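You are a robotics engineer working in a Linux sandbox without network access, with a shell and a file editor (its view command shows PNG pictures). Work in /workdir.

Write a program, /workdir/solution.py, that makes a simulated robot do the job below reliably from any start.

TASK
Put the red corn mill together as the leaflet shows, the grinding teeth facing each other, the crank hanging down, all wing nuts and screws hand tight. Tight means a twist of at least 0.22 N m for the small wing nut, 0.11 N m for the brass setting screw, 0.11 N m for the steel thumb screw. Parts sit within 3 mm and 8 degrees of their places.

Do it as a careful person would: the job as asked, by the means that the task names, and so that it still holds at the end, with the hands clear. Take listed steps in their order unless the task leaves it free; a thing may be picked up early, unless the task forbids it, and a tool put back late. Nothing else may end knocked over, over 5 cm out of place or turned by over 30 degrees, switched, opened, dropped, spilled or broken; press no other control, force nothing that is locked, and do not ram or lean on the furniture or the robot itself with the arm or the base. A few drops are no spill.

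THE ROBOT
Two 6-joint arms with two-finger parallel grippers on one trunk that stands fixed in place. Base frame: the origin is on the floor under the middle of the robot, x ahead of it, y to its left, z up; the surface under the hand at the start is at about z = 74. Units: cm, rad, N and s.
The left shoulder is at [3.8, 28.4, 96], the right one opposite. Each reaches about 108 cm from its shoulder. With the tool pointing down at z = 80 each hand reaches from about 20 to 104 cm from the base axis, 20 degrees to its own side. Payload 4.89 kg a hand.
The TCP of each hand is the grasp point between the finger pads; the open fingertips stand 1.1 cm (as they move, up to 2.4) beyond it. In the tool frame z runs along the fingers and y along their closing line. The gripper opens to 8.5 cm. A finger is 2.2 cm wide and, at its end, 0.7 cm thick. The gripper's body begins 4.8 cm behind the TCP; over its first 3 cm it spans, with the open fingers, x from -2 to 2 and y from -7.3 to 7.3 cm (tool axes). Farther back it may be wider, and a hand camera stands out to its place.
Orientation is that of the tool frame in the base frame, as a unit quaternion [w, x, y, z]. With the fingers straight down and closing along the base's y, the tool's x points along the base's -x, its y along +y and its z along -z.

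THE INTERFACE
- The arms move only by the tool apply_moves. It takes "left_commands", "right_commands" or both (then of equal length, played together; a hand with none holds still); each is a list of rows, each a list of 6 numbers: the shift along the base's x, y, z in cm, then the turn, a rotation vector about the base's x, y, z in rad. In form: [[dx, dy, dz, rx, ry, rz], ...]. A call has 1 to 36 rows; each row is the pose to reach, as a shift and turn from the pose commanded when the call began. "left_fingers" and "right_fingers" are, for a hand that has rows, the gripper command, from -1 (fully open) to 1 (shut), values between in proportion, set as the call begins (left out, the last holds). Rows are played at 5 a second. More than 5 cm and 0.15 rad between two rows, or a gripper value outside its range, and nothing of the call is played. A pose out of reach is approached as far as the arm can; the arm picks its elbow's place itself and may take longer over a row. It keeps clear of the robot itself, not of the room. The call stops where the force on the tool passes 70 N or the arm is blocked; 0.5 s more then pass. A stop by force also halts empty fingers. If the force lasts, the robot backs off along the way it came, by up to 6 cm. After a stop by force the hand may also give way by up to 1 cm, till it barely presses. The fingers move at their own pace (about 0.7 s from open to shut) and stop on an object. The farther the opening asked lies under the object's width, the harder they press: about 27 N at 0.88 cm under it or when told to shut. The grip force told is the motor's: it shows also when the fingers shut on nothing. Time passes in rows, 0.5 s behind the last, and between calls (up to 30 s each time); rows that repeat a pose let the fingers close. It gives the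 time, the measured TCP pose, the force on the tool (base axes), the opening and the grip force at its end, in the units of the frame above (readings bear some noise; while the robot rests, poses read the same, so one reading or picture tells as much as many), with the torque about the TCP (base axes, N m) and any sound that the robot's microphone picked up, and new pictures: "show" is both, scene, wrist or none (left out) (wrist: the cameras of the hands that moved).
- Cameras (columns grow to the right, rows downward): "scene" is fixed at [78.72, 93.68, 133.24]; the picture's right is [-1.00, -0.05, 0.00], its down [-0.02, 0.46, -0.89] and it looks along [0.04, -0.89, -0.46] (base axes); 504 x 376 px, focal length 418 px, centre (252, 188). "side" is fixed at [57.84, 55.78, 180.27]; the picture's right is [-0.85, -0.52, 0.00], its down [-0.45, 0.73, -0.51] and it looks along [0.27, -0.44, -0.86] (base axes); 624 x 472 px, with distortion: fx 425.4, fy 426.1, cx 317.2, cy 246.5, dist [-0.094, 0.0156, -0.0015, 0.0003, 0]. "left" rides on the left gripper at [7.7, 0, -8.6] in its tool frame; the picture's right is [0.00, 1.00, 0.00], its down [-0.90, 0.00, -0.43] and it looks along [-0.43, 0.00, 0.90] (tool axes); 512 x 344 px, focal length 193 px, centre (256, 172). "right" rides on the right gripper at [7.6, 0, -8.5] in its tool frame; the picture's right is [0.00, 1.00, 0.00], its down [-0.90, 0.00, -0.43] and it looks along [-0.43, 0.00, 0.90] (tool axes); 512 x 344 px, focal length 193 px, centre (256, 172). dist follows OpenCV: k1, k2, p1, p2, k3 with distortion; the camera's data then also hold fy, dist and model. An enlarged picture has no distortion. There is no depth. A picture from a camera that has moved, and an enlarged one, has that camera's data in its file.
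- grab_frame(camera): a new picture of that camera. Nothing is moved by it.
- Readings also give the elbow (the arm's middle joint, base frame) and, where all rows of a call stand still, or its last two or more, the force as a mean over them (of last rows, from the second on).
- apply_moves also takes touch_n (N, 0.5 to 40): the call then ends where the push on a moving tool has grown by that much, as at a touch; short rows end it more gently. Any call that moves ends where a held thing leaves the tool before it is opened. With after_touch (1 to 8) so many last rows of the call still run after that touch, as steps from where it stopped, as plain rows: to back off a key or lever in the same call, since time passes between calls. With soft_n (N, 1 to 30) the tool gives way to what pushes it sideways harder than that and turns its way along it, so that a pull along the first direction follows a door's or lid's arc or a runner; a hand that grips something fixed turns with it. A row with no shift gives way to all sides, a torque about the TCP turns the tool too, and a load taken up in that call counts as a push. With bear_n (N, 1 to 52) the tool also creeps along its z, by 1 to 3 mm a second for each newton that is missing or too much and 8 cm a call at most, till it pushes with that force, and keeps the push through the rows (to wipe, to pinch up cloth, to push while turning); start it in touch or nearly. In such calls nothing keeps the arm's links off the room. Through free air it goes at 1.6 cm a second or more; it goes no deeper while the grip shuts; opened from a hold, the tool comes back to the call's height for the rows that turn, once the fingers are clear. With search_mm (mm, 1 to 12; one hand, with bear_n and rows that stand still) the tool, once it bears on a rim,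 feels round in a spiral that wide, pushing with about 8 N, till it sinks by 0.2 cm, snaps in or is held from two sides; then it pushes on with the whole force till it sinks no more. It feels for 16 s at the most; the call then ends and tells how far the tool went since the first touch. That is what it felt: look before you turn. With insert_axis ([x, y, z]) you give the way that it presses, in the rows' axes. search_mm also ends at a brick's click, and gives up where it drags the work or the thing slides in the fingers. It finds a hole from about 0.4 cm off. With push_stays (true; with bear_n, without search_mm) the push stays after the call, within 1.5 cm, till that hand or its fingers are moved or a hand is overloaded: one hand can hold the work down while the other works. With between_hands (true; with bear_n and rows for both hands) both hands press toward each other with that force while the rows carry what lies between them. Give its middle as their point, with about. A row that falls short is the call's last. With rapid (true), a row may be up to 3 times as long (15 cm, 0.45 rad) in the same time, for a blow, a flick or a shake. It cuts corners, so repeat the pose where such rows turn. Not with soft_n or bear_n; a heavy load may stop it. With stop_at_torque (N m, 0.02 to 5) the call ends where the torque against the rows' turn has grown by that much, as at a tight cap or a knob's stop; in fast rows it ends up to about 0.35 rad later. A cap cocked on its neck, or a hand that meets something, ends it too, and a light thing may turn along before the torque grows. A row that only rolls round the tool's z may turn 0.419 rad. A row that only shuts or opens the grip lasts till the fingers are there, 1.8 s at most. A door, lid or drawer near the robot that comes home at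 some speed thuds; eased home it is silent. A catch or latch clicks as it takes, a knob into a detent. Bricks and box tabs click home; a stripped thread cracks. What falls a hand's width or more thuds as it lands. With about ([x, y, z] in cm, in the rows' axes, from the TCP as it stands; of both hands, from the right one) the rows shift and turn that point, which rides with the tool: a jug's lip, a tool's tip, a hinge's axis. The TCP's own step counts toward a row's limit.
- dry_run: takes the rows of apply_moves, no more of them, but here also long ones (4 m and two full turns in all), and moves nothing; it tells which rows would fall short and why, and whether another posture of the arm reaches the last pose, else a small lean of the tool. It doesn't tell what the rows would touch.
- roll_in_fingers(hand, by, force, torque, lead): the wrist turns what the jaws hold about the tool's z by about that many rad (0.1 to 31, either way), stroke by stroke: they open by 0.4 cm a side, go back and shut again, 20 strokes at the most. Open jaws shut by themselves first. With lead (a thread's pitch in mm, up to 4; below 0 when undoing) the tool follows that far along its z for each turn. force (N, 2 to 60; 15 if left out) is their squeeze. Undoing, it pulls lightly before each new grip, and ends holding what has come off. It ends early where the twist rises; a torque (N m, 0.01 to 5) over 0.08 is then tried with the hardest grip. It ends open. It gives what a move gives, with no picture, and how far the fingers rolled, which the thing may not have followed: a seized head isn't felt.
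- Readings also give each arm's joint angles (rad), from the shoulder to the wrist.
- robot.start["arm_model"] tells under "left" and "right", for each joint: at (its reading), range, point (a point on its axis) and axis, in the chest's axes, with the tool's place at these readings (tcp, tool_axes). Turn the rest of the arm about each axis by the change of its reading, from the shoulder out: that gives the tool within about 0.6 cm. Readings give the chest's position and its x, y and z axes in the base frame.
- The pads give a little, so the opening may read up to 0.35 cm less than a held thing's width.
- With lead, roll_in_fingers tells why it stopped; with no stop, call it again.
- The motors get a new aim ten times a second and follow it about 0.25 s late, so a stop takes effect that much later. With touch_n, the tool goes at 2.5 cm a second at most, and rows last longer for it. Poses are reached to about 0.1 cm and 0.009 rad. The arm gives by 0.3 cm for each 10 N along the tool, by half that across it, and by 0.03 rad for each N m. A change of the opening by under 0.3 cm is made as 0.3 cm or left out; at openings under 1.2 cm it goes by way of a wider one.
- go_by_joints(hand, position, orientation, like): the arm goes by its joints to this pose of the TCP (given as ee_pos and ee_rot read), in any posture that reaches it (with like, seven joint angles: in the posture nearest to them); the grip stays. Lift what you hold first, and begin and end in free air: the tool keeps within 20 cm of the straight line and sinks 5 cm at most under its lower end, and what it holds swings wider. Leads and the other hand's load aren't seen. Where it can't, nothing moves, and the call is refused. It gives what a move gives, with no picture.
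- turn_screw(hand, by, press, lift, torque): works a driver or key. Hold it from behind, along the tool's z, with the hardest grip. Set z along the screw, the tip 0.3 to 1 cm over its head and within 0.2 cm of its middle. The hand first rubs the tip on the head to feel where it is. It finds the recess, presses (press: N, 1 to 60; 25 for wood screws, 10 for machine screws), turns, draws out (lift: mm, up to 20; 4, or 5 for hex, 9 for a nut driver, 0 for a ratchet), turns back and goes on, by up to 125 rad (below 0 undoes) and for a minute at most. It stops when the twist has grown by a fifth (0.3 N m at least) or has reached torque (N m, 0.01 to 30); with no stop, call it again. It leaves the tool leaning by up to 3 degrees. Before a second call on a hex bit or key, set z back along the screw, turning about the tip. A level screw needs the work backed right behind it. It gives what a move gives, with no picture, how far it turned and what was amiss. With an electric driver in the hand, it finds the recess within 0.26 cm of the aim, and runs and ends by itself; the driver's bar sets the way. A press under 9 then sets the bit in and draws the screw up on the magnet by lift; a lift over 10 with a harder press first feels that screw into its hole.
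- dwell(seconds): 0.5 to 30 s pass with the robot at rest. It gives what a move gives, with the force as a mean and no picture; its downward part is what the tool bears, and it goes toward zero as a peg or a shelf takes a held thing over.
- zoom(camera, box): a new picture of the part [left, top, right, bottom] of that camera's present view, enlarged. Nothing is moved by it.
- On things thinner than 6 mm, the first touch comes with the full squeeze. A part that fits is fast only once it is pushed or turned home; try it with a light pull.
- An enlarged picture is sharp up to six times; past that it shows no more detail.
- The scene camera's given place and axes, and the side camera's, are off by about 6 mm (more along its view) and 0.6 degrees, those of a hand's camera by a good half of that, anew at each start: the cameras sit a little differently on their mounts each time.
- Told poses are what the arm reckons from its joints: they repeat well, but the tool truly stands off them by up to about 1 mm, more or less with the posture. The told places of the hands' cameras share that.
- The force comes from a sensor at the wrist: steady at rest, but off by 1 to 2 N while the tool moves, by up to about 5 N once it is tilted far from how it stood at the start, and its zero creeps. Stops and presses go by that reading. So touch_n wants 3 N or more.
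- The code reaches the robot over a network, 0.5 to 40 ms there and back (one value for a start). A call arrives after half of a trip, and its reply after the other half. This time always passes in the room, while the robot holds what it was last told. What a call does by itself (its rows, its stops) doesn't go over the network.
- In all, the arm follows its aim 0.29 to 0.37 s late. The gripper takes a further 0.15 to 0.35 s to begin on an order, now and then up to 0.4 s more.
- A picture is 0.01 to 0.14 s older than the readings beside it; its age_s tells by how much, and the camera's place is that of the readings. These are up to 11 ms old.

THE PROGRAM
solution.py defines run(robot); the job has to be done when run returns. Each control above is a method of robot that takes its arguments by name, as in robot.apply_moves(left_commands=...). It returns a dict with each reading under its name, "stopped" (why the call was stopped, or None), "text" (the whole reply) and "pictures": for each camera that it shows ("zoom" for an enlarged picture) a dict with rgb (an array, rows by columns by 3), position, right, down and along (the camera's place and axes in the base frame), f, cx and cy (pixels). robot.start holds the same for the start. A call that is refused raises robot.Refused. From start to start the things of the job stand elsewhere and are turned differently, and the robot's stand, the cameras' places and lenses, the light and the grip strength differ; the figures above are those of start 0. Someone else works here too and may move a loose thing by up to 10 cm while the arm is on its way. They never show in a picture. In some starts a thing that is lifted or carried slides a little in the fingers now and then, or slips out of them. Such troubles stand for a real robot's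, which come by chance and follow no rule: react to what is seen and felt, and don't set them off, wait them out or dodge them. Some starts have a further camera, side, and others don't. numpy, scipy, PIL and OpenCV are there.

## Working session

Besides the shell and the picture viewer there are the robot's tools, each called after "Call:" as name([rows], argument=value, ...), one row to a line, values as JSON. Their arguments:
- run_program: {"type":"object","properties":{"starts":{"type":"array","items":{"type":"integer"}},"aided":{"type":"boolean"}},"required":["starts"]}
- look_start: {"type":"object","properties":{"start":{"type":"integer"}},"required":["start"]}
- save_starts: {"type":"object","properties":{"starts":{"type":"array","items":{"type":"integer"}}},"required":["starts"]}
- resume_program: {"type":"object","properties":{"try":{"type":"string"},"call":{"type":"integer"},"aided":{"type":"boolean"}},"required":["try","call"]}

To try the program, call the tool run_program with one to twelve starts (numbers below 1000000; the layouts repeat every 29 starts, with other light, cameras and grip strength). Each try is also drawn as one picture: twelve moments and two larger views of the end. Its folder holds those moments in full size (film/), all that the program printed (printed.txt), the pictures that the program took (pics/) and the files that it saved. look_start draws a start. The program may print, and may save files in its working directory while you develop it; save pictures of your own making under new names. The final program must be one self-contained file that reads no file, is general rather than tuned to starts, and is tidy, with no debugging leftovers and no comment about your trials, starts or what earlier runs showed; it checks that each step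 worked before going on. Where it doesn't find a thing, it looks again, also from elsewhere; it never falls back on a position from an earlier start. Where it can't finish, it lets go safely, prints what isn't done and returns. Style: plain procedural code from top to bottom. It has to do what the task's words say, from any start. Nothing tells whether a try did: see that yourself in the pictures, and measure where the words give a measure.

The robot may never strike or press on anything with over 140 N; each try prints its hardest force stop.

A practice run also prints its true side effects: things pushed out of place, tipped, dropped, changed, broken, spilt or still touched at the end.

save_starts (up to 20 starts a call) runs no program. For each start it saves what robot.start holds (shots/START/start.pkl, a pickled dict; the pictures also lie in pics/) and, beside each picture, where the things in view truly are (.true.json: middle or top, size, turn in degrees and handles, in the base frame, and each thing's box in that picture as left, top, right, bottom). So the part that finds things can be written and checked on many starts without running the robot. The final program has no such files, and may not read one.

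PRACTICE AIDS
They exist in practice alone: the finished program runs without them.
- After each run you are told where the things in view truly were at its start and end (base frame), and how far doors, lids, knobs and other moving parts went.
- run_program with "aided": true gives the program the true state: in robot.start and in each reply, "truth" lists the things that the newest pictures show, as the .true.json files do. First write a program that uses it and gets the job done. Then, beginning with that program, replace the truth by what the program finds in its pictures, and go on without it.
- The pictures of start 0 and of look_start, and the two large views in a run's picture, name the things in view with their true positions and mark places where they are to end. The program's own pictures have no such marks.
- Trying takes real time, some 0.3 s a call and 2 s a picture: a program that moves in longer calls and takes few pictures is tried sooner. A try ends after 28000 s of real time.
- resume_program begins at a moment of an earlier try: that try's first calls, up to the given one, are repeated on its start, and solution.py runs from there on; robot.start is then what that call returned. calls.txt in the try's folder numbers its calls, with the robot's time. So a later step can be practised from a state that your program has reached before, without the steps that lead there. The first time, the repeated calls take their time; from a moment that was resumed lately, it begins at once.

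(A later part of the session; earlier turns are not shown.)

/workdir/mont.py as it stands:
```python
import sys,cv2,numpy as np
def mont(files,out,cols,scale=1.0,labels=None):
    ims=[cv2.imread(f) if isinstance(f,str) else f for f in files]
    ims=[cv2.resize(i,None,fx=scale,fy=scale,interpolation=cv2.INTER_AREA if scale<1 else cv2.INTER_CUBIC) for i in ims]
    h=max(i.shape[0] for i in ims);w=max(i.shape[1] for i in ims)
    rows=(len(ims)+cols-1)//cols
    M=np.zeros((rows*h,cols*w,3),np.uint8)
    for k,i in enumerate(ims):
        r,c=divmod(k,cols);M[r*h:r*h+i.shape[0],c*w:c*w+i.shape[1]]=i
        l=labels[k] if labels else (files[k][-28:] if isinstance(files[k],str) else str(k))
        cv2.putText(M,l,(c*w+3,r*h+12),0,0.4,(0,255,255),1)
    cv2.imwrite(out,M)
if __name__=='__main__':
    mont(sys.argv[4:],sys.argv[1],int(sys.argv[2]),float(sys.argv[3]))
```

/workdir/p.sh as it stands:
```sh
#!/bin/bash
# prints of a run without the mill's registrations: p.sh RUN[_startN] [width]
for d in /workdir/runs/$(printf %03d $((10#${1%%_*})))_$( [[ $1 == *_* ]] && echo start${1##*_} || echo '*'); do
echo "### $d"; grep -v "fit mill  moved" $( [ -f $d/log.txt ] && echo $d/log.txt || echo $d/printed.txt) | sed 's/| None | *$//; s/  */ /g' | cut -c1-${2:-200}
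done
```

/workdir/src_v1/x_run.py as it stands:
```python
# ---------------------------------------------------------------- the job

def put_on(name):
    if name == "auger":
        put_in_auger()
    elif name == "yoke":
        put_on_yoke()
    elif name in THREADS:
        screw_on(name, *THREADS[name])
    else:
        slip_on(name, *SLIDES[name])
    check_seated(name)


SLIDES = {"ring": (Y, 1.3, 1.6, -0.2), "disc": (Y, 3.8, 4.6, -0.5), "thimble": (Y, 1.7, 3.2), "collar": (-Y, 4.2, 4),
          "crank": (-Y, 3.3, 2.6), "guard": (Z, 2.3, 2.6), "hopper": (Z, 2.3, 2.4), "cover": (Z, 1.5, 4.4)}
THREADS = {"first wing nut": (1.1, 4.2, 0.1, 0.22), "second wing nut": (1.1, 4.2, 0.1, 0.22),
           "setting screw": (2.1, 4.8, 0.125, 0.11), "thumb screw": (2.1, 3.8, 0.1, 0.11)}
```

```bash
cd /workdir; cat src/g_handle.py src/h_fit.py
```

```text
# ---------------------------------------------------------------- taking, handing over and letting go

def opening_for(thickness):
    return float(np.clip(thickness + 1.4, 2.4, 8.5))


@cache
def final_grips(name):
    """The grips in which a part can be put on: the tool's pose in the part's frame, the thickness, and a merit."""
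    return [(turn @ T, thickness, -0.1 * rank) for rank, (T, thickness) in enumerate(PARTS[name]["grips"])
            for turn in PARTS[name]["turns"]]


@cache
def spare_grips(name):
    """All the grips round a part's pinches in which only the pads touch it."""
    points, grips = SHAPES[name]["points"], []
    for point, closing, thickness in PARTS[name]["pinches"]:
        frame = aim(point, closing, PARTS[name]["axis"] + 0.001 * vec(*point)) @ spin(X, np.pi / 2)
        states = [(0, thickness + 0.25)] + [(way, opening_for(thickness)) for way in (0, 2, 5)]
        for turn in (a @ b for a in turns(Y, 24) for b in turns(Z, 2)):
            for depth in (0.2, 0.5, 0.9):
                T = frame @ turn @ shift(z=depth - fingertip(thickness))
                if all(gripper_gaps(back(T, way), opening, points).min() > 0.02 for way, opening in states):
                    merit = 0.8 * depth - 0.1 * np.linalg.norm(point - points.mean(0))
                    grips += [(alike @ T, thickness, merit) for alike in PARTS[name]["turns"]]
    return grips


def fit_together(a, b):
    """Whether two grippers can hold a part at once, and either can come and go while the other holds it."""
    def clear(held, T, opening):
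        one, two = (held[0], round(held[1], 1)), (T, round(opening, 1))
        return all(gripper_gaps(*u, apply(v[0], gripper_shape(v[1])["points"])).min() > 0.15
                   for u, v in ((one, two), (two, one)))

    return a[0][:3, 2] @ b[0][:3, 2] < 0.3 and clear(a, *b[:2]) and all(
        clear(held, back(T, way), opening_for(thickness))
        for way in (0, 2.5, 5) for held, (T, thickness, _) in ((a, b), (b, a)))


def choices(name, hand):
    """The kinds of grip that a hand may take a part in, the most useful first, each with the tries that it is worth.

    The other hand should hold it so that the hand that puts it on can take over."""
    if hand == PARTS[name]["hand"]:
        return [(final_grips(name), lambda grip: True, 2), (spare_grips(name), lambda grip: True, 0)]
    return [(spare_grips(name), lambda grip: any(fit_together(grip, final) for final in final_grips(name)), 0),
            (spare_grips(name), lambda grip: True, 0)]


def least_comfort(hand, states, around):
    """The least comfort of some (tool pose, opening) pairs; it gives up at the first that will not do."""
    least = np.inf
    for T, opening in states:
        least = min(least, comfort(hand, T, opening, around))
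        if least < 0.5:
            return -np.inf
    return least


def on_its_way(name):
    """Whether a part is between its standoff and its seat."""
    before, beside, askew = off_seat(name)
    return -0.6 < before < PARTS[name]["standoff"] + 0.2 and beside < 0.9 and askew < 0.5


def best_grasp(name, hand, grips, useful):
    """The grip that suits best for taking a part from where it rests, or None."""
    around, options = surroundings(hand, [name], alone=True), []
    away = way_out(name) if on_its_way(name) else Z
    for grip in sorted(grips, key=lambda grip: (where[name] @ grip[0])[:3, 2] @ away - grip[2]):
        T, opening = where[name] @ grip[0], opening_for(grip[1])
        states = [(T, grip[1]), (T, opening), (back(T, 2), opening), (back(T, 5), opening), (moved(T, 2 * away), grip[1])]
        score = least_comfort(hand, states, around) if T[2, 2] < 0.2 else -np.inf
        if score > 0 and useful(grip):
            options.append((score + grip[2], grip))
            if len(options) == 40:
                break
    return max(options, key=lambda option: option[0], default=(0, None))[1]


def see_lying(name, pictures, doubt):
    """Measures a resting part; it has to show in the newest picture."""
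    spread = (doubt, doubt, 0.08, 0.015, 0.015, 0.05)
    T, found, _ = measure(name, where[name], pictures, spread, pose(middle_of(name, where[name])))
    if found[-1] < 0.3:
        raise Setback(f"the {name} is not where it was")
    where[name] = T


def close_on(hand, name, grip, tries):
    set_fingers(hand, 0)
    if abs(width(hand) - grip[1]) > min(0.35, 0.6 * grip[1]):
        set_fingers(hand, opening_for(grip[1]))
        raise Setback(f"the {name} is not between the fingers")
    hands[hand].update(load=name, grip=inv(grip[0]), tries=tries)


def let_go(hand, opening, way=5):
    hands[hand]["load"] = None
    glide(hand, [tool(hand)])
    set_fingers(hand, opening)
    go(hand, back(tool(hand), way), speed=1.5)


def pick_up(name):
    """Takes a part from where it rests, with whichever hand can. Gives that hand."""
    own = PARTS[name]["hand"]
    for hand, kind in ((own, 0), (other(own), 0), (own, 1), (other(own), 1)):
        grips, useful, tries = choices(name, hand)[kind]
        grip = best_grasp(name, hand, grips, useful)
        if grip:
            break
    else:
        raise Setback(f"there is no room to take the {name}")
    park(other(hand))
    set_fingers(hand, opening_for(grip[1]))
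    lens = back(where[name] @ grip[0], 5) @ hands[hand]["mount"]
    pictures = [look_at(hand, name, unit((where[name] - lens)[:3, 3]))]
    see_lying(name, pictures, 0.25)
    travel(hand, back(where[name] @ grip[0], 5))
    pictures.append(snapshot(hand, points_of(name)))
    see_lying(name, pictures, 0.15)
    go(hand, where[name] @ grip[0], speed=0.5, touch_n=8)
    see_lying(name, [snapshot(hand, points_of(name))], 0.03)
    close_on(hand, name, grip, tries)
    withdraw(hand)
    return hand


def withdraw(hand):
    """Takes a load that has just been gripped off what it rests on; if it holds fast, it is let go."""
    name, start = hands[hand]["load"], tool(hand)
    if on_its_way(name):
        target = moved(start, way_out(name) * (PARTS[name]["standoff"] + 0.5 - off_seat(name)[0]))
        if glide(hand, [target], speed=0.5, touch_n=25):
            let_go(hand, opening_for(width(hand)))
            raise Setback(f"the {name} does not come off")
    else:
        free = comfort(hand, moved(start, 4 * Z), width(hand), surroundings(hand)) > 2
        go(hand, moved(start, (4 if free else 2) * Z), speed=1)


def see_grip(hand, pictures, doubt):
    """Measures where a load truly is; the last picture is its own hand's. Tells whether it sits as it did."""
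    name = hands[hand]["load"]
    true_tool = pictures[-1]["told"] @ inv(hands[hand]["mount"])
    guess, tips = true_tool @ hands[hand]["grip"], true_tool @ shift(z=1.5)
    fits = [measure(name, guess, pictures, (doubt, 0.1, doubt, 0.02, doubt / 4, 0.02), tips)]
    if np.mean(fits[0][1]) < 0.66:
        slides = [tips @ pose((0, 0, z), a * Y) @ inv(tips) @ guess for z in (0, 1) for a in np.linspace(-1, 1, 9)]
        fits += [measure(name, T, pictures, (0.4, 0.1, 0.4, 0.03, 0.08, 0.03), tips) for T in slides]
    T, found, _ = max(fits, key=lambda fit: np.mean(fit[1]) + fit[2] + 0.04 * (fit is fits[0]))
    if np.mean(found) < 0.45:
        raise Setback(f"the {name} does not show between the fingers")
    where[name] = T
    slid = np.linalg.norm(apply(T @ inv(guess), tips[:3, 3]) - tips[:3, 3]) > 0.15 or angle(T, guess) > 0.06
    if slid:
        hands[hand]["grip"] = inv(true_tool) @ T
    return not slid


def best_meeting(giver, held, grip):
    """The pose of a load at which the other hand takes it over most easily in some grip, and how easily."""
    name, taker = hands[giver]["load"], other(giver)
    line = (held[0] - grip[0])[:3, 2] * SIDE[giver]
    centred = inv(aim((held[0] + grip[0])[:3, 3] / 2, line, X + 0.6 * Y + 0.3 * Z))
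    arounds = {hand: surroundings(hand, [name], alone=True) for hand in hands}
    best = -np.inf, None
    for rank, offset in enumerate(((-12, 0, 8), (-15, 0, 13), (-21, 0, 20))):
        for turn in (spin(Z, a) @ BACKWARD @ turn for a in (0, 0.45, -0.45) for turn in turns(Z, 12)):
            T = pose(where["mill"][:3, 3] + offset) @ turn @ centred
            score = 4.1 - 0.5 * rank
            for hand, (U, _, _) in ((taker, grip), (giver, held)):
                if score > best[0]:
                    states = [(back(T @ U, way), 8.5) for way in (0, 15, 7)]
                    score = min(score, least_comfort(hand, states, arounds[hand]))
            if score > best[0]:
                around = surroundings(taker, [name], [T @ held[0]], alone=True)
                room = clearance(giver, reach(giver, T @ held[0]), held[1], arounds[giver], load_points(giver))
                if room > 2 and comfort(taker, back(T @ grip[0], 15), 8.5, around) > 2:
                    best = score, T
    return best


def plan_hand_over(giver):
    name = hands[giver]["load"]
    held = inv(hands[giver]["grip"]), width(giver), 0
    for grips, useful, tries in choices(name, other(giver)):
        options = []
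        for grip in sorted(grips, key=lambda grip: 0.5 * held[0][:3, 2] @ grip[0][:3, 2] - grip[2]):
            if fit_together(held, grip) and useful(grip):
                score, T = best_meeting(giver, held, grip)
                options.append((score + grip[2], T, grip, tries))
                if score > 4 or len(options) == 12:
                    break
        if any(option[1] is not None for option in options):
            return max(options, key=lambda option: option[0])[1:]
    raise Setback(f"the {name} cannot be handed over")


def hand_over(giver):
    """Passes a load to the other hand. Gives that hand."""
    name, taker = hands[giver]["load"], other(giver)
    park(taker)
    meeting, grip, tries = plan_hand_over(giver)
    travel(giver, meeting @ inv(hands[giver]["grip"]))
    set_fingers(taker, opening_for(grip[1]))
    travel(taker, back(where[name] @ grip[0], 15))
    for way, doubt in ((9, 0.35), (4, 0.15)):
        go(taker, back(where[name] @ grip[0], way), speed=1.5)
        see_grip(giver, [snapshot(hand, points_of(name)) for hand in (taker, giver)], doubt)
        if not fit_together((inv(hands[giver]["grip"]), width(giver), 0), grip):
            raise Setback(f"the {name} has slid in the fingers")
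    go(taker, where[name] @ grip[0], speed=0.5, touch_n=8)
    close_on(taker, name, grip, tries)
    let_go(giver, opening_for(width(giver)), 15)
    park(giver)
    return taker


def put_down(hand):
    """Lowers a load onto a free part of the table and lets go of it."""
    around, load = surroundings(hand), load_points(hand)
    places = grid((70, 0), (95, 45), 5) * (1, SIDE[hand])
    targets = [aim((*place, link["table"] + max(load[:, 2].max(), 2.5) + 3), -Z, -X) for place in places]
    targets = [T for T in targets if reach(hand, T) is not None]
    target = max(targets, key=lambda T: clearance(hand, reach(hand, T), 8.5, around, load) - abs(T[0, 3] - 80) / 50)
    travel(hand, target)
    glide(hand, [moved(target, (link["table"] + 2.7 - target[2, 3]) * Z)], speed=0.4, touch_n=5)
    let_go(hand, opening_for(width(hand)))


# ---------------------------------------------------------------- putting parts on

def watch(hand, name, later):
    """Takes the free hand to where its camera looks at a part's seat, clear of the other hand's later poses."""
    side = -SIDE[hand]
    point = seat_of(name)[:3, 3] + 2 * side * Y
    directions = vec((0.15, 0.35, -1), (0.4, 0.45, -1), (0.7, 0.6, -1), (0.3, 0.9, -1), (0.4, 1, -0.6), (0.2, 1, -0.3))
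    go_to_any(hand, (T for direction in directions * (1, side, 1) for away in (25, 29)
                     for T in view_poses(hand, point, direction, away, [side * Y, -X, X, Z])), later)


def registered(hand, name):
    """A picture of a part at the mill, with the camera's pose corrected by how the part's carrier shows in it."""
    carrier, seat = CARRIERS.get(name, "mill"), seat_of(name)
    body = points_of(carrier)
    gaps = np.linalg.norm(body - seat[:3, 3], axis=1)
    picture = snapshot(hand, np.r_[points_of(name), body[gaps < gaps.min() + 3.5]])
    seen = measure(carrier, where[carrier], [picture], [0.06] * 3 + [0.001] * 3, seat)[0]
    picture["told"] = where[carrier] @ inv(seen) @ picture["told"]
    return picture


def both_views(name):
    hand = PARTS[name]["hand"]
    return [registered(other(hand), name), registered(hand, name)]


def look_again(name):
    """Measures a part that has been let go at the mill. Gives how far its hand truly stands off its told place."""
    hand, pictures = PARTS[name]["hand"], both_views(name)
    spread = (0.15, 0.15, 0.15, *(0.03 + 0.04 * np.abs(PARTS[name]["axis"])))
    T, found, _ = measure(name, where[name], pictures, spread)
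    if max(found) < 0.45:
        raise Setback(f"the {name} does not show on the mill")
    where[name] = T
    return (pictures[1]["told"] @ inv(hands[hand]["mount"]) - tool(hand))[:3, 3]


def easiest_way_in(name):
    """The tool's pose on the seated part that is easiest with the present grip, and a pose behind it."""
    part, out = PARTS[name], way_out(name)
    hand, around = part["hand"], surroundings(part["hand"], alone=True)
    options = []
    for rank, turn in enumerate(part["turns"]):
        home = seat_of(name) @ turn @ inv(hands[hand]["grip"])
        score = min(comfort(hand, moved(home, out * way), width(hand), around)
                    for way in (max(part["depth"], 0) + 0.2, part["standoff"] + 1))
        options.append((min(score, 4.2 if name in ROUND else 2) - 0.001 * rank, home))
    score, home = max(options, key=lambda option: option[0])
    if score < -1:
        raise Setback(f"there is no room to put on the {name} as it is held")
    return [home, back(home, 6)]


def line_up(name):
    """Brings the held part before its seat. Gives the tool's pose with the part seated."""
    hand, standoff, out = PARTS[name]["hand"], PARTS[name]["standoff"], way_out(name)
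    for _ in range(4):
        poses = best_stroke(name, inv(hands[hand]["grip"])) if name in THREADS else easiest_way_in(name)
        seat = poses[0] @ hands[hand]["grip"]
        travel(hand, moved(poses[0], out * (standoff + 1)))
        watch(other(hand), name, poses)
        for doubt in (0.35, 0.15):
            if not see_grip(hand, both_views(name), doubt):
                break
            home = (pose((seat - where[name])[:3, 3]) if name in THREADS else seat @ inv(where[name])) @ hands[hand]["goal"]
            go(hand, moved(home, out * standoff), speed=1)
        else:
            return home
    raise Setback(f"the {name} keeps sliding in the fingers")


def feel_way_in(hand, out):
    """Lets a held part that has met a rim feel round in a small spiral till it sinks in."""
    play(hand, [hands[hand]["goal"]] * 2, bear_n=8, search_mm=4, insert_axis=(-out).tolist())
    hands[hand]["goal"] = tool(hand)


def push_to(hand, home, out, depth, force=10, short=0.25):
    """Pushes along the way in, down to a depth before home (below zero: beyond it) or till something resists.

    It may end short by so much."""
    def stuck():
        return (tool(hand) - home)[:3, 3] @ out > max(depth, 0) + short

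    glide(hand, [moved(home, out * depth)], speed=force / 30, touch_n=force)
    if stuck() and hands[hand]["load"]:
        feel_way_in(hand, out)
    if stuck():
        raise Setback(f"the {hand} hand meets resistance too early")


def set_on(name):
    """Takes the held part as far toward its seat as its grip allows, and lets go of it."""
    part, out = PARTS[name], way_out(name)
    hand, home = part["hand"], line_up(name)
    if name in THREADS:
        start_thread(name, home)
    elif name == "auger":
        push_to(hand, home, out, 12, 15)
        see_grip(hand, both_views(name), 0.15)
        push_to(hand, nearest_seat(name) @ inv(where[name]) @ hands[hand]["goal"], out, part["depth"], 15)
    else:
        push_to(hand, home, out, part["depth"])
    let_go(hand, width(hand) + part["slack"], 3 if name == "yoke" or name in THREADS else 5)


def push_auger_home():
    """A new grip on the auger's square takes it the rest of the way."""
    hand, out = PARTS["auger"]["hand"], way_out("auger")
    look_again("auger")
    grip = leaning((0, 1.85, 0), 0.9, X, (-35,), (Y,), 1.6)[0]
    home, before = seat_of("auger") @ grip[0], off_seat("auger")[0]
    grip = inv(nearest_seat("auger")) @ home, grip[1]
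    set_fingers(hand, 3.2)
    travel(hand, back(where["auger"] @ grip[0], 4))
    go(hand, where["auger"] @ grip[0], speed=0.5, touch_n=8)
    close_on(hand, "auger", grip, 0)
    home = moved(home, np.cross(out, np.cross((where["auger"] - seat_of("auger"))[:3, 3], out)))
    go(hand, moved(home, out * before), speed=0.5)
    push_to(hand, home, out, -0.5, 15)
    let_go(hand, 3)


def push_yoke_home():
    """There is no room for a finger behind a seated yoke, so the back of a finger pushes it the last bit."""
    hand, out = PARTS["yoke"]["hand"], way_out("yoke")
    press = seat_of("yoke") @ leaning((0, 2.12, 0), 0.3, Y, (-20,), (-X,), 0)[0][0]
    set_fingers(hand, 0)
    travel(hand, back(moved(press, out * 1.8), 3))
    go(hand, moved(press, out * 1.8), speed=1)
    push_to(hand, press, out, -0.4)
    go(hand, moved(press, out), back(moved(press, out), 5), speed=1)
    where["yoke"] = nearest_seat("yoke")
```

```bash
cd /workdir; cat src/i_screw.py src/x_run.py src/y_dev.py
```

```text
# ---------------------------------------------------------------- nuts and screws

def twist(hand):
    """The torque with which the tool turns about its z."""
    return -float(vec(*readings[hand + "_torque"]) @ tool(hand)[:3, 2])


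def screwed(grip, by, advance=0.0):
    """How the tool moves, in its own frame, to turn a screw in that it holds in some grip."""
    return inv(grip) @ pose((0, 0, -advance), (0, 0, -by)) @ grip


def roll(hand, grip, by, step, pitch=0.0, **options):
    """Turns the tool about a screw's axis in rows of about that step, and follows the thread."""
    angles = np.linspace(0, by, int(np.ceil(abs(by) / step - 1e-6)) + 1)[1:]
    return play(hand, [hands[hand]["goal"] @ screwed(grip, a, pitch * a / (2 * np.pi)) for a in angles], **options)


def best_stroke(name, grip):
    """The tool's poses through the easiest stroke of half a turn and a bit more, on a seated screw.

    Where the wrist and the elbow would be nearly straight, the stroke's axis dips a little."""
    hand, seat = PARTS[name]["hand"], seat_of(name)
    around, options = surroundings(hand, [name], alone=True), []
    for dip in (0, 0.03, 0.045, 0.06, 0.08):
        for first in turns(Z, 16):
            start = aim(seat[:3, 3], seat[:3, 2] + dip * Z, X) @ first @ grip
            sweep = [back(start @ screwed(grip, a), way) for way in (0, 4) for a in np.linspace(0, np.pi + 0.5, 9)]
            score = least_comfort(hand, [(T, THREADS[name][2]) for T in sweep], around)
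            if score > 0 and np.abs(np.diff([reach(hand, T)[5] for T in sweep[:9]])).max() < 1:
                options.append((score + 0.2 * start[0, 0] - 6 * dip, sweep[::2]))
    if not options:
        raise Setback(f"there is no room to turn the {name}")
    return max(options, key=lambda option: option[0])[1]


def start_thread(name, home):
    """Sets a held screw on its thread and gives it half a turn; a light pull tells whether it has caught."""
    hand, out = PARTS[name]["hand"], way_out(name)
    push_to(hand, home, out, 0.3, 5, 0.75)
    if hands[hand]["tries"] < 2:
        feel_way_in(hand, out)
    roll(hand, inv(hands[hand]["grip"]), np.pi, 0.13, THREADS[name][0] + 0.16, stop_at_torque=0.3)
    turned = tool(hand)
    glide(hand, [moved(turned, 0.5 * out)], speed=0.2, touch_n=5)
    if distance(tool(hand), turned) > 0.35:
        raise Setback(f"the {name} has not caught its thread")
    glide(hand, [turned], speed=0.3)


def tighten(name):
    """Turns a winged nut or screw home by half turns, till it takes half as much twist again as tight."""
    hand, (pitch, tight, opening) = PARTS[name]["hand"], THREADS[name]
    grip, thickness = PARTS[name]["grips"][0]
    sweep = best_stroke(name, grip)
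    watch(other(hand), name, sweep)
    sag = look_again(name)
    start = moved(sweep[0], way_out(name) * off_seat(name)[0] - sag)
    wings = start[:3, :2].T @ where[name][:3, 0]
    done = max(0, (np.arctan2(wings[1], wings[0]) + 0.15) % np.pi - 0.15)
    set_fingers(hand, opening)
    travel(hand, back(start @ screwed(grip, done), 3))
    go(hand, start @ screwed(grip, done), speed=0.5, touch_n=8)
    idle = [twist(hand)]
    for _ in range(20):
        set_fingers(hand, 0)
        if abs(width(hand) - thickness) > 0.3:
            raise Setback(f"the fingers miss the wings of the {name}")
        if roll(hand, grip, np.pi - done, 0.13, pitch, stop_at_torque=0.4 * tight + 0.06):
            break
        set_fingers(hand, opening)
        idle.append(twist(hand))
        roll(hand, grip, -np.pi, np.pi / 8)
        idle.append(twist(hand))
        done = 0
    else:
        raise Setback(f"the {name} does not get tight")
    felt = [0]
    while min(felt[-2:]) < 1.45 * tight and felt[-1] < 2 * tight:
        if len(felt) > 20:
            raise Setback(f"the {name} does not get tight")
        play(hand, [hands[hand]["goal"] @ screwed(grip, 0.035)] * 2)
        felt.append(twist(hand) - np.median(idle))
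    where[name] = aim(seat_of(name)[:3, 3], way_out(name), tool(hand)[:3, 0])
    let_go(hand, opening, 4)
    return felt


# ---------------------------------------------------------------- the job

def holder():
    """The hand that holds a part, or None."""
    return next((hand for hand in hands if hands[hand]["load"]), None)


def is_set_on(name):
    """Whether a part rests on the mill at least as far in as it is taken in its first grip."""
    before, beside, askew = off_seat(name)
    far = 0.95 if name in THREADS else {"auger": 8.5, "yoke": 1.25}.get(name, 0.27)
    return -0.3 < before < far and beside < 0.27 + 0.06 * before and askew < (0.8 if name == "auger" else 0.15)


def find_again(name):
    """Looks for a part that is not where it should be: on its way to the seat if it was near there, else elsewhere."""
    if name not in where:
        return find(name)
    last, seat, standoff = where[name], nearest_seat(name), PARTS[name]["standoff"]
    before, beside, _ = off_seat(name)
    guesses = [moved(seat, way_out(name) * way) for way in np.arange(0, standoff, 0.5)]
    guesses.sort(key=lambda T: distance(T, last))
    if not (-2 < before < standoff + 4 and beside < 4 and inspect(name, guesses[0], [last, *guesses])):
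        where.pop(name, None)
        find(name, middle_of(name, last))


def assemble(name, again):
    """Takes a part from wherever it is to its seat, and checks that it is there."""
    if again and not holder():
        find_again(name)
    if holder() or not is_set_on(name):
        hand = holder() or pick_up(name)
        for _ in range(4):
            if hands[hand]["tries"] <= 0:
                hand = hand_over(hand)
        if hands[hand]["tries"] <= 0:
            raise Setback(f"the {name} does not come into a grip that will do")
        set_on(name)
    if name in THREADS:
        tighten(name)
    elif name == "auger":
        push_auger_home()
    elif name == "yoke":
        push_yoke_home()
    look_again(name)
    before, beside, askew = off_seat(name)
    if (abs(before) if name in THREADS else np.hypot(before, beside)) > 0.27 or askew > 0.13:
        raise Setback(f"the {name} is not home")


def recover():
    """After a setback: gets empty hands clear, and takes a load off the mill or, if its grip is of no use, puts it down."""
    call("dwell", seconds=1.5)
    for hand, state in hands.items():
        state["goal"] = tool(hand)
        if width(hand) < 0.12:
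            state["load"] = None
        if not state["load"] and clearance(hand, joints(hand), width(hand), surroundings(hand)) < 1:
            if readings[hand + "_finger_force"] > 5 and width(hand) > 0.12:
                set_fingers(hand, opening_for(width(hand)))
            glide(hand, [back(tool(hand), 7)], speed=1, touch_n=15)
    hand = holder()
    if hand:
        hands[hand]["tries"] -= 1
        if on_its_way(hands[hand]["load"]):
            withdraw(hand)
        if hands[hand]["tries"] < -2:
            put_down(hand)


def persist(step, tries):
    """Does a step till it works, recovering after each setback. Tells whether it has worked."""
    for attempt in range(tries):
        try:
            if attempt:
                recover()
            step(attempt > 0)
            return True
        except Setback as trouble:
            print(f"setback: {trouble}")
    return False


def clear_away(_):
    if holder():
        put_down(holder())
    for hand in hands:
        park(hand)


def connect(robot):
    link.update(robot=robot, table=74.0)
    readings.update(robot.start)
    for hand in SIDE:
        mount = inv(tool(hand)) @ told_pose(robot.start["pictures"][hand])
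        hands[hand] = {"goal": tool(hand), "mount": mount, "lens": shift(), "load": None}


def run(robot):
    connect(robot)
    left_to_do = list(SEATS)
    if persist(lambda _: survey(), 2):
        while left_to_do and persist(lambda again: assemble(left_to_do[0], again), 10):
            left_to_do.pop(0)
    if left_to_do:
        persist(lambda _: recover(), 1)
    persist(clear_away, 3)
    print("not put on: " + ", ".join(left_to_do) if left_to_do else "the mill is put together")
# ---------------------------------------------------------------- development aids
import pickle, time, traceback, base64, os
np.set_printoptions(precision=3, suppress=True, linewidth=200)
DEV = {"n": 0, "pic": 0, "truth": {}, "verbose": False}
_call = call


def call(control, **arguments):
    reply = _call(control, **arguments)
    DEV["n"] += 1
    for t in reply.get("truth") or []:
        DEV["truth"].setdefault(t["name"], []).append(t)
    if (reply.get("stopped") and "as was asked" not in reply["stopped"] and "amount asked" not in reply["stopped"]) or DEV["verbose"] or "heard" in reply["text"] or "sound" in reply["text"]:
        hs = [h for h in hands if h + "_commands" in arguments or arguments.get("hand") == h]
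        for h in hs:
            print(f"  #{DEV['n']} t={reply['time_s']:.0f} {h[0]} p", vec(*reply[h + "_ee_pos"]), "F", reply[h + "_force"], "T", reply[h + "_torque"],
                  "w", reply[h + "_gripper_width"], reply[h + "_finger_force"], "|",
                  " ".join(l for l in reply["text"].split("\n") if not l.startswith(("left_", "right_", "left joints allow", "right joints allow", "chest", "time_s", "truth")))[:300])
    return reply


def note(name, T, guess, found, pictures):
    d = inv(guess) @ T
    rel = inv(where["mill"]) @ T if "mill" in where else T
    if name in SEATS and "mill" in where and distance(rel, SEATS[name]) < 22 and T[2, 3] > 84: tag = f"off seat {(rel - SEATS[name])[:3,3].round(2)} {turn_of(rel @ inv(SEATS[name])).round(3)}"
    else: tag = "" if name == "mill" and distance(T, guess) < 0.2 and len(pictures) == 1 else f"at {T[:3,3].round(2)}"
    if name in CARRIERS.values() and len(pictures) == 1 and T[2, 3] > 84: name_ = "mill"; tag = ""
    else: name_ = name
    print(f"  #{DEV['n']} fit {name_} {tag} moved {(T-guess)[:3,3].round(2)} {angle(T, guess):.3f} found {np.round(found,2)} [{pictures[-1].get('id', DEV['pic'])}]")
    ims = []
    for p in pictures:
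        if "canvas" not in p:
            p["canvas"] = p["rgb"][:, :, ::-1].copy(); p["id"] = DEV["pic"]; DEV["pic"] += 1
        seen = inv(eye(p)) @ T
        pts = outline(p, SHAPES[name], seen, blockers(p, name))[0]
        im = p["canvas"]
        for u in pixels(p, apply(seen, pts)) + 0.5:
            im[int(u[1]), int(u[0])] = (0, 255, 0) if name != "mill" else (255, 255, 0)
        cv2.imwrite(f"fit{p['id']:03d}.png", im)


_measure = measure
def measure(name, guess, pictures, *a, **k):
    T, found, score = _measure(name, guess, pictures, *a, **k)
    if not DEV.get("quiet"): note(name, T, guess, found + [score], pictures)
    return T, found, score


def quiet(f, show):
    def g(*a, **k):
        old = DEV.get("quiet"); DEV["quiet"] = True
        try: r = f(*a, **k)
        finally: DEV["quiet"] = old
        if not old: show(r, *a)
        return r
    return g


def brief(T): return f"{T[:3, 3].round(1)} {turn_of(T).round(2)}"
spot = quiet(spot, lambda r, name, *a: print(f"  #{DEV['n']} spot {name}", [f"{brief(T)} {s:.2f}" for T, f, s in r[:1 if not DEV.get('surveyed') else 3]], [round(float(f[2]), 2) for f in r]))
def show_closest(T, name, guesses, pictures):
    DEV["quiet"] = False
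    if T is None: print(f"  #{DEV['n']} closest {name}: none"); note(name, guesses[0], guesses[0], [0], pictures)
    else: print(f"  #{DEV['n']} closest {name}", brief(T)); measure(name, T, pictures, [0.01] * 3 + [0.001] * 3)
    DEV["truthful"](name)
closest_fit = quiet(closest_fit, show_closest)
def show_grip(ok, hand, pictures, doubt):
    name = hands[hand]["load"]
    guess = pictures[-1]["told"] @ inv(hands[hand]["mount"]) @ DEV["grip"]
    T, found, score = _measure(name, where[name], pictures, [0.01] * 3 + [0.001] * 3)
    note(name, where[name], guess, found + [score], pictures)
    if not ok: print("  slid", brief(inv(DEV["grip"] @ inv(hands[hand]["grip"]))))
_see_grip = quiet(see_grip, show_grip)
def see_grip(hand, *a):
    DEV["grip"] = hands[hand]["grip"]
    return _see_grip(hand, *a)
def truthful(name):
    word = {"ring": "ring", "first wing nut": "wing", "second wing nut": "wing", "setting screw": "setting", "thumb screw": "thumb", "hopper": "funnel"}.get(name, name)
    print("  truth", [(t["centre"], t["yaw"]) for t in readings.get("truth") or [] if " " + word in " " + t["name"]])
DEV["truthful"] = truthful
_tighten = tighten
def tighten(*a):
    print("  felt", np.round(_tighten(*a), 2))
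_close_on = close_on
def close_on(hand, name, grip, tries):
    try: _close_on(hand, name, grip, tries)
    finally: print(f"  #{DEV['n']} close {hand} {name} w={width(hand)} of {grip[1]} tries {tries} grip {brief(grip[0])} z {tool(hand)[:3, 2].round(2)}")
_recover = recover
def recover():
    save("trouble%d" % DEV["n"])
    _recover()
_assemble = assemble
def assemble(name, again):
    if not again: save(name.split()[0])
    DEV["surveyed"] = True
    if again: truthful(name)
    _assemble(name, again)


_prepared = prepared
def prepared(raw):
    return {**_prepared(raw), "rgb": np.asarray(raw["rgb"])}


def save(tag):
    state = dict(where=where, hands=hands, link={k: v for k, v in link.items() if k != "robot"}, n=DEV["n"], pic=DEV["pic"], start=link["robot"].start, readings={k: v for k, v in readings.items() if k != "pictures"})
    pickle.dump(state, open(f"state_{tag}.pkl", "wb"))
    print(f"== before {tag} at call {DEV['n']} t={readings['time_s']} cpu={time.process_time():.0f}")


class Proxy:
    def __init__(self, robot, start):
        self._r, self.start = robot, start
    def __getattr__(self, k):
        return getattr(self._r, k)


def restore(robot, path):
    state = pickle.load(open(path, "rb"))
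    where.update(state["where"]); hands.update(state["hands"]); link.update(state["link"])
    DEV["n"], DEV["pic"] = state["n"], state["pic"] + 100
    link["robot"] = Proxy(robot, state["start"])
    readings.update(state["start"]); readings.update(robot.start)
    if "left_ee_pos" not in robot.start:
        call("dwell", seconds=0.5)
    for h in hands: hands[h].setdefault("goal", tool(h))


import sys, io
class Tee:
    """all output goes to log.txt; only the last few short lines are printed"""
    def __init__(self): self.f = open("log.txt", "w"); self.out = sys.stdout
    def write(self, s): self.f.write(s); self.f.flush()
    def flush(self): pass
def logged(run):
    def wrapped(robot):
        sys.stdout = tee = Tee()
        try: run(robot)
        except Exception: traceback.print_exc(file=tee)
        sys.stdout = tee.out
        lines = [l for l in open("log.txt").read().split("\n") if l.startswith(("!!", "the mill is", "Trace", "not put", "setback")) and "forced" not in l or "Error" in l]
        print("\n".join(l[:150] for l in lines[-6:]))
    return wrapped
```

```bash
cd /workdir; ./p.sh 32_14 170 > v/l14.txt; ./p.sh 32_1 170 > v/l1.txt; wc -l v/l14.txt v/l1.txt; grep -n "RESULT\|DROP" v/l14.txt v/l1.txt; awk '/DROP thimble/,/RESULT thimble/' v/l14.txt | cut -c1-170 | head -70
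```

```text
   662 v/l14.txt
   915 v/l1.txt
  1577 total
v/l14.txt:36: DROP ring at [85.4 4.6 93.3]
v/l14.txt:65:RESULT ring ok calls 92 real 335
v/l14.txt:71: DROP auger at [85. 14.5 90. ]
v/l14.txt:99:RESULT auger ok calls 91 real 466
v/l14.txt:105: DROP disc at [82.6 23.2 84.6]
v/l14.txt:125:RESULT disc ok calls 65 real 195
v/l14.txt:131: DROP thimble at [ 79.8 1.1 103.3]
v/l14.txt:197:RESULT thimble FAILED calls 135 real 987
v/l14.txt:204: DROP yoke at [83.8 17.1 84. ]
v/l14.txt:223:RESULT yoke ok calls 60 real 216
v/l14.txt:229: DROP first wing nut at [90. 30.9 84.7]
v/l14.txt:295:RESULT first wing nut FAILED calls 147 real 638
v/l14.txt:302: DROP second wing nut at [89.2 8.6 89.3]
v/l14.txt:475:RESULT second wing nut FAILED calls 686 real 3195
v/l14.txt:482: DROP setting screw at [84.4 9.7 90.2]
v/l14.txt:523:RESULT setting screw ok calls 165 real 563
v/l14.txt:529: DROP collar at [ 79.5 -13.5 86.5]
v/l14.txt:545:RESULT collar ok calls 53 real 137
v/l14.txt:551: DROP crank at [ 91.7 -27.3 90.4]
v/l14.txt:660:RESULT crank FAILED calls 353 real 1211
v/l1.txt:33: DROP ring at [85.4 2.9 91.6]
v/l1.txt:59:RESULT ring ok calls 87 real 311
v/l1.txt:65: DROP auger at [77.7 22.4 86.9]
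v/l1.txt:87:RESULT auger ok calls 88 real 416
v/l1.txt:93: DROP disc at [83.8 18.9 86.2]
v/l1.txt:187:RESULT disc FAILED calls 287 real 1032
v/l1.txt:194: DROP thimble at [ 85.9 6. 104.4]
v/l1.txt:427:RESULT thimble FAILED calls 946 real 2138
v/l1.txt:442: DROP yoke at [85. 18.7 83.5]
v/l1.txt:460:RESULT yoke ok calls 90 real 248
v/l1.txt:466: DROP first wing nut at [76.9 18.4 82.9]
v/l1.txt:483:RESULT first wing nut ok calls 115 real 314
v/l1.txt:489: DROP second wing nut at [86.8 9.4 87.6]
v/l1.txt:570:RESULT second wing nut FAILED calls 162 real 841
v/l1.txt:577: DROP setting screw at [85.5 12.8 94.4]
v/l1.txt:603:RESULT setting screw ok calls 153 real 451
v/l1.txt:609: DROP collar at [ 76.4 -11.4 83.9]
v/l1.txt:626:RESULT collar ok calls 60 real 132
v/l1.txt:632: DROP crank at [ 80.2 -28.5 80.2]
v/l1.txt:653:RESULT crank ok calls 83 real 183
v/l1.txt:659: DROP thumb screw at [ 71.7 -14.3 82.9]
v/l1.txt:679:RESULT thumb screw ok calls 131 real 348
v/l1.txt:685: DROP guard at [ 77.5 3.1 100. ]
v/l1.txt:842:RESULT guard FAILED calls 773 real 2812
v/l1.txt:913:RESULT hopper FAILED calls 196 real 342
 DROP thimble at [ 79.8 1.1 103.3]
 #346 t=969 l p [ 79.36 2.99 103.9 ] F [-1.0, -0.5, 3.7] T [0.57, 0.05, 0.18] w 3.0 0.1 | heard: thud
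setback: forced drop
== before trouble348 at call 348 t=971.4 cpu=614
 truth [([81.1, 0.3, 75.8], 166.0)]
 #356 spot thimble ['[81.1 0.4 74.8] [ 0. -0. -0.] 0.40', '[81. 0.4 76.4] [-3.03 -0.84 -0. ] 0.36', '[81.6 -0.3 74.8] [-1.69 0.56 1.46] 0.26'] [0.4, 0.36, 0.26, 0.26, 0.2
 #361 closest thimble [81.1 0.4 75. ] [-0. 0. -0.03]
 #361 fit thimble at [81.1 0.44 75.02] moved [-0. -0. 0.] 0.000 found [0.86 0.85 0.54] [87]
 truth [([81.1, 0.3, 75.8], 166.0)]
setback: there is no room to take the thimble
== before trouble361 at call 361 t=1003.5 cpu=688
 truth [([81.1, 0.3, 75.8], 166.0)]
 #368 spot thimble ['[81.1 0.4 74.8] [-0. 0. 0.] 0.37', '[81. 0.4 76.4] [-3.03 -0.84 -0. ] 0.37', '[81.5 0.7 75.8] [ 1.84 0.93 -2.03] 0.26'] [0.37, 0.37, 0.26, 0.25, 0.24
 #373 closest thimble [81.1 0.4 75. ] [ 0. 0. -0.02]
 #373 fit thimble at [81.08 0.44 75.01] moved [ 0. -0. 0.] 0.000 found [0.88 0.85 0.52] [89]
 truth [([81.1, 0.3, 75.8], 166.0)]
setback: there is no room to take the thimble
== before trouble373 at call 373 t=1063.8 cpu=762
 truth [([81.1, 0.3, 75.8], 166.0)]
 #380 spot thimble ['[81.1 0.4 76.4] [-3.03 -0.84 0. ] 0.39', '[81.1 0.4 74.8] [ 0. -0. 0.] 0.38', '[81.4 -0.3 75.8] [-1.69 0.56 1.46] 0.27'] [0.39, 0.38, 0.27, 0.25, 0.2
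 #385 closest thimble [81.1 0.5 75. ] [-0. 0. -0.01]
 #385 fit thimble at [81.09 0.46 75.04] moved [0. 0. 0.] 0.000 found [0.85 0.84 0.55] [91]
 truth [([81.1, 0.3, 75.8], 166.0)]
setback: there is no room to take the thimble
== before trouble385 at call 385 t=1124.5 cpu=840
 truth [([81.1, 0.3, 75.8], 166.0)]
 #392 spot thimble ['[81.1 0.4 74.8] [ 0. -0. 0.] 0.41', '[81.1 0.4 76.4] [-3.03 -0.84 -0. ] 0.38', '[81.7 1.1 74.8] [ 1.69 1.05 -1.93] 0.26'] [0.41, 0.38, 0.26, 0.26, 0.
 #397 closest thimble [81.1 0.4 75. ] [-0. 0. -0.02]
 #397 fit thimble at [81.1 0.44 75.02] moved [0. 0. 0.] 0.000 found [0.87 0.86 0.53] [93]
 truth [([81.1, 0.3, 75.8], 166.0)]
setback: there is no room to take the thimble
== before trouble397 at call 397 t=1185.2 cpu=918
 truth [([81.1, 0.3, 75.8], 166.0)]
 #404 spot thimble ['[81.1 0.4 74.8] [ 0. -0. -0.] 0.41', '[81.1 0.4 76.4] [-3.03 -0.84 -0. ] 0.37', '[81.4 -0.2 75.8] [-1.51 0.81 1.21] 0.26'] [0.41, 0.37, 0.26, 0.25, 0
 #409 closest thimble [81.1 0.4 75. ] [-0. 0. -0.02]
 #409 fit thimble at [81.11 0.42 75.01] moved [ 0. -0. 0.] 0.000 found [0.88 0.87 0.53] [95]
 truth [([81.1, 0.3, 75.8], 166.0)]
setback: there is no room to take the thimble
== before trouble409 at call 409 t=1245.5 cpu=995
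 truth [([81.1, 0.3, 75.8], 166.0)]
 #416 spot thimble ['[81.1 0.4 74.8] [ 0. -0. -0.] 0.39', '[81.1 0.4 76.4] [-3.03 -0.84 0. ] 0.37', '[80.7 0.8 74.8] [ 0.37 1.59 -0.82] 0.25'] [0.39, 0.37, 0.25, 0.24, 0.
 #421 closest thimble [81.1 0.4 75. ] [0. 0. 0.03]
 #421 fit thimble at [81.09 0.43 75.03] moved [-0. -0. 0.] 0.000 found [0.86 0.88 0.52] [97]
 truth [([81.1, 0.3, 75.8], 166.0)]
 #424 fit thimble at [81.19 0.46 74.99] moved [ 0.1 0.02 -0.04] 0.006 found [0.88 0.55] [99]
 #427 fit thimble at [81.03 0.39 75.08] moved [-0.16 -0.06 0.09] 0.017 found [0.6 0.92 0.46] [100]
 #429 fit thimble at [81.04 0.34 75.09] moved [ 0.01 -0.06 0.01] 0.007 found [0.98 0.62] [101]
 #430 close left thimble w=1.96 of 2 tries 2 grip [0.8 1.4 2.4] [ 1.08 -1.87 0.62] z [-0.41 -0.76 -0.5 ]
 #436 fit thimble off seat [ 0.02 2.62 -0.13] [ 0.001 -2.613 0.003] moved [ 0.05 0.01 -0.21] 0.006 found [0.7 0.84 0.44] [103]
 slid [0.1 0.1 0.2] [-0. 0.01 0. ]
 #440 fit thimble off seat [0.02 2.6 0.06] [ 0. -2.613 0.005] moved [-0. -0.02 -0.01] 0.001 found [0.7 0.83 0.42] [105]
 #443 fit thimble off seat [-0.09 1.69 -0. ] [ 0.003 -2.613 0.001] moved [ 0. -0.02 -0.01] 0.002 found [0.79 0.84 0.44] [107]
setback: the left hand meets resistance too early
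== before trouble446 at call 446 t=1395.0 cpu=1035
 truth [([85.4, 5.0, 90.4], 0.0)]
 #452 fit thimble off seat [-0.21 2.35 -0.07] [-0.006 -2.605 0.019] moved [ 0. 0.06 -0.16] 0.006 found [0.67 0.85 0.42] [109]
 slid [0.2 0. 0.1] [-0. -0.01 0. ]
 #456 fit thimble off seat [-0.14 2.28 0.01] [-0.004 -2.599 0.012] moved [ 0.01 0. -0. ] 0.001 found [0.72 0.8 0.44] [111]
 #459 fit thimble off seat [-0.04 1.68 0.04] [ 0.002 -2.62 0.005] moved [ 0.01 0. -0. ] 0.003 found [0.77 0.82 0.43] [113]
setback: the left hand meets resistance too early
== before trouble462 at call 462 t=1438.2 cpu=1048
 truth [([85.3, 4.9, 90.7], 0.0)]
setback: the thimble cannot be handed over
== before trouble465 at call 465 t=1445.8 cpu=1085
 truth [([85.3, 5.3, 90.6], 0.0)]
setback: the thimble cannot be handed over
RESULT thimble FAILED calls 135 real 987
```

```bash
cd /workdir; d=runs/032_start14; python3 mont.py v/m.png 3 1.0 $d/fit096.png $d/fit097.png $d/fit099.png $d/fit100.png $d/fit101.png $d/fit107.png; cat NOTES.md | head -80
```

```text
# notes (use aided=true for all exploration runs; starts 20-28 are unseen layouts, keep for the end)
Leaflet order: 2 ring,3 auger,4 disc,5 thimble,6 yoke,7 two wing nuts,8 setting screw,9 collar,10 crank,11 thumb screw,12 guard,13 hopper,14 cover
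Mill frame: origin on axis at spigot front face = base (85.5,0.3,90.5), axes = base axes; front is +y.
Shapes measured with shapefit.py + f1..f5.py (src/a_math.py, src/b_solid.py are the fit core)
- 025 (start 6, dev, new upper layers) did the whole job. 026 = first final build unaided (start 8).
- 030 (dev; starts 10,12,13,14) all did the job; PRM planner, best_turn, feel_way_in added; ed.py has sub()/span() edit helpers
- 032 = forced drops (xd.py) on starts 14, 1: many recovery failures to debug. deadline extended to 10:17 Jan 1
```

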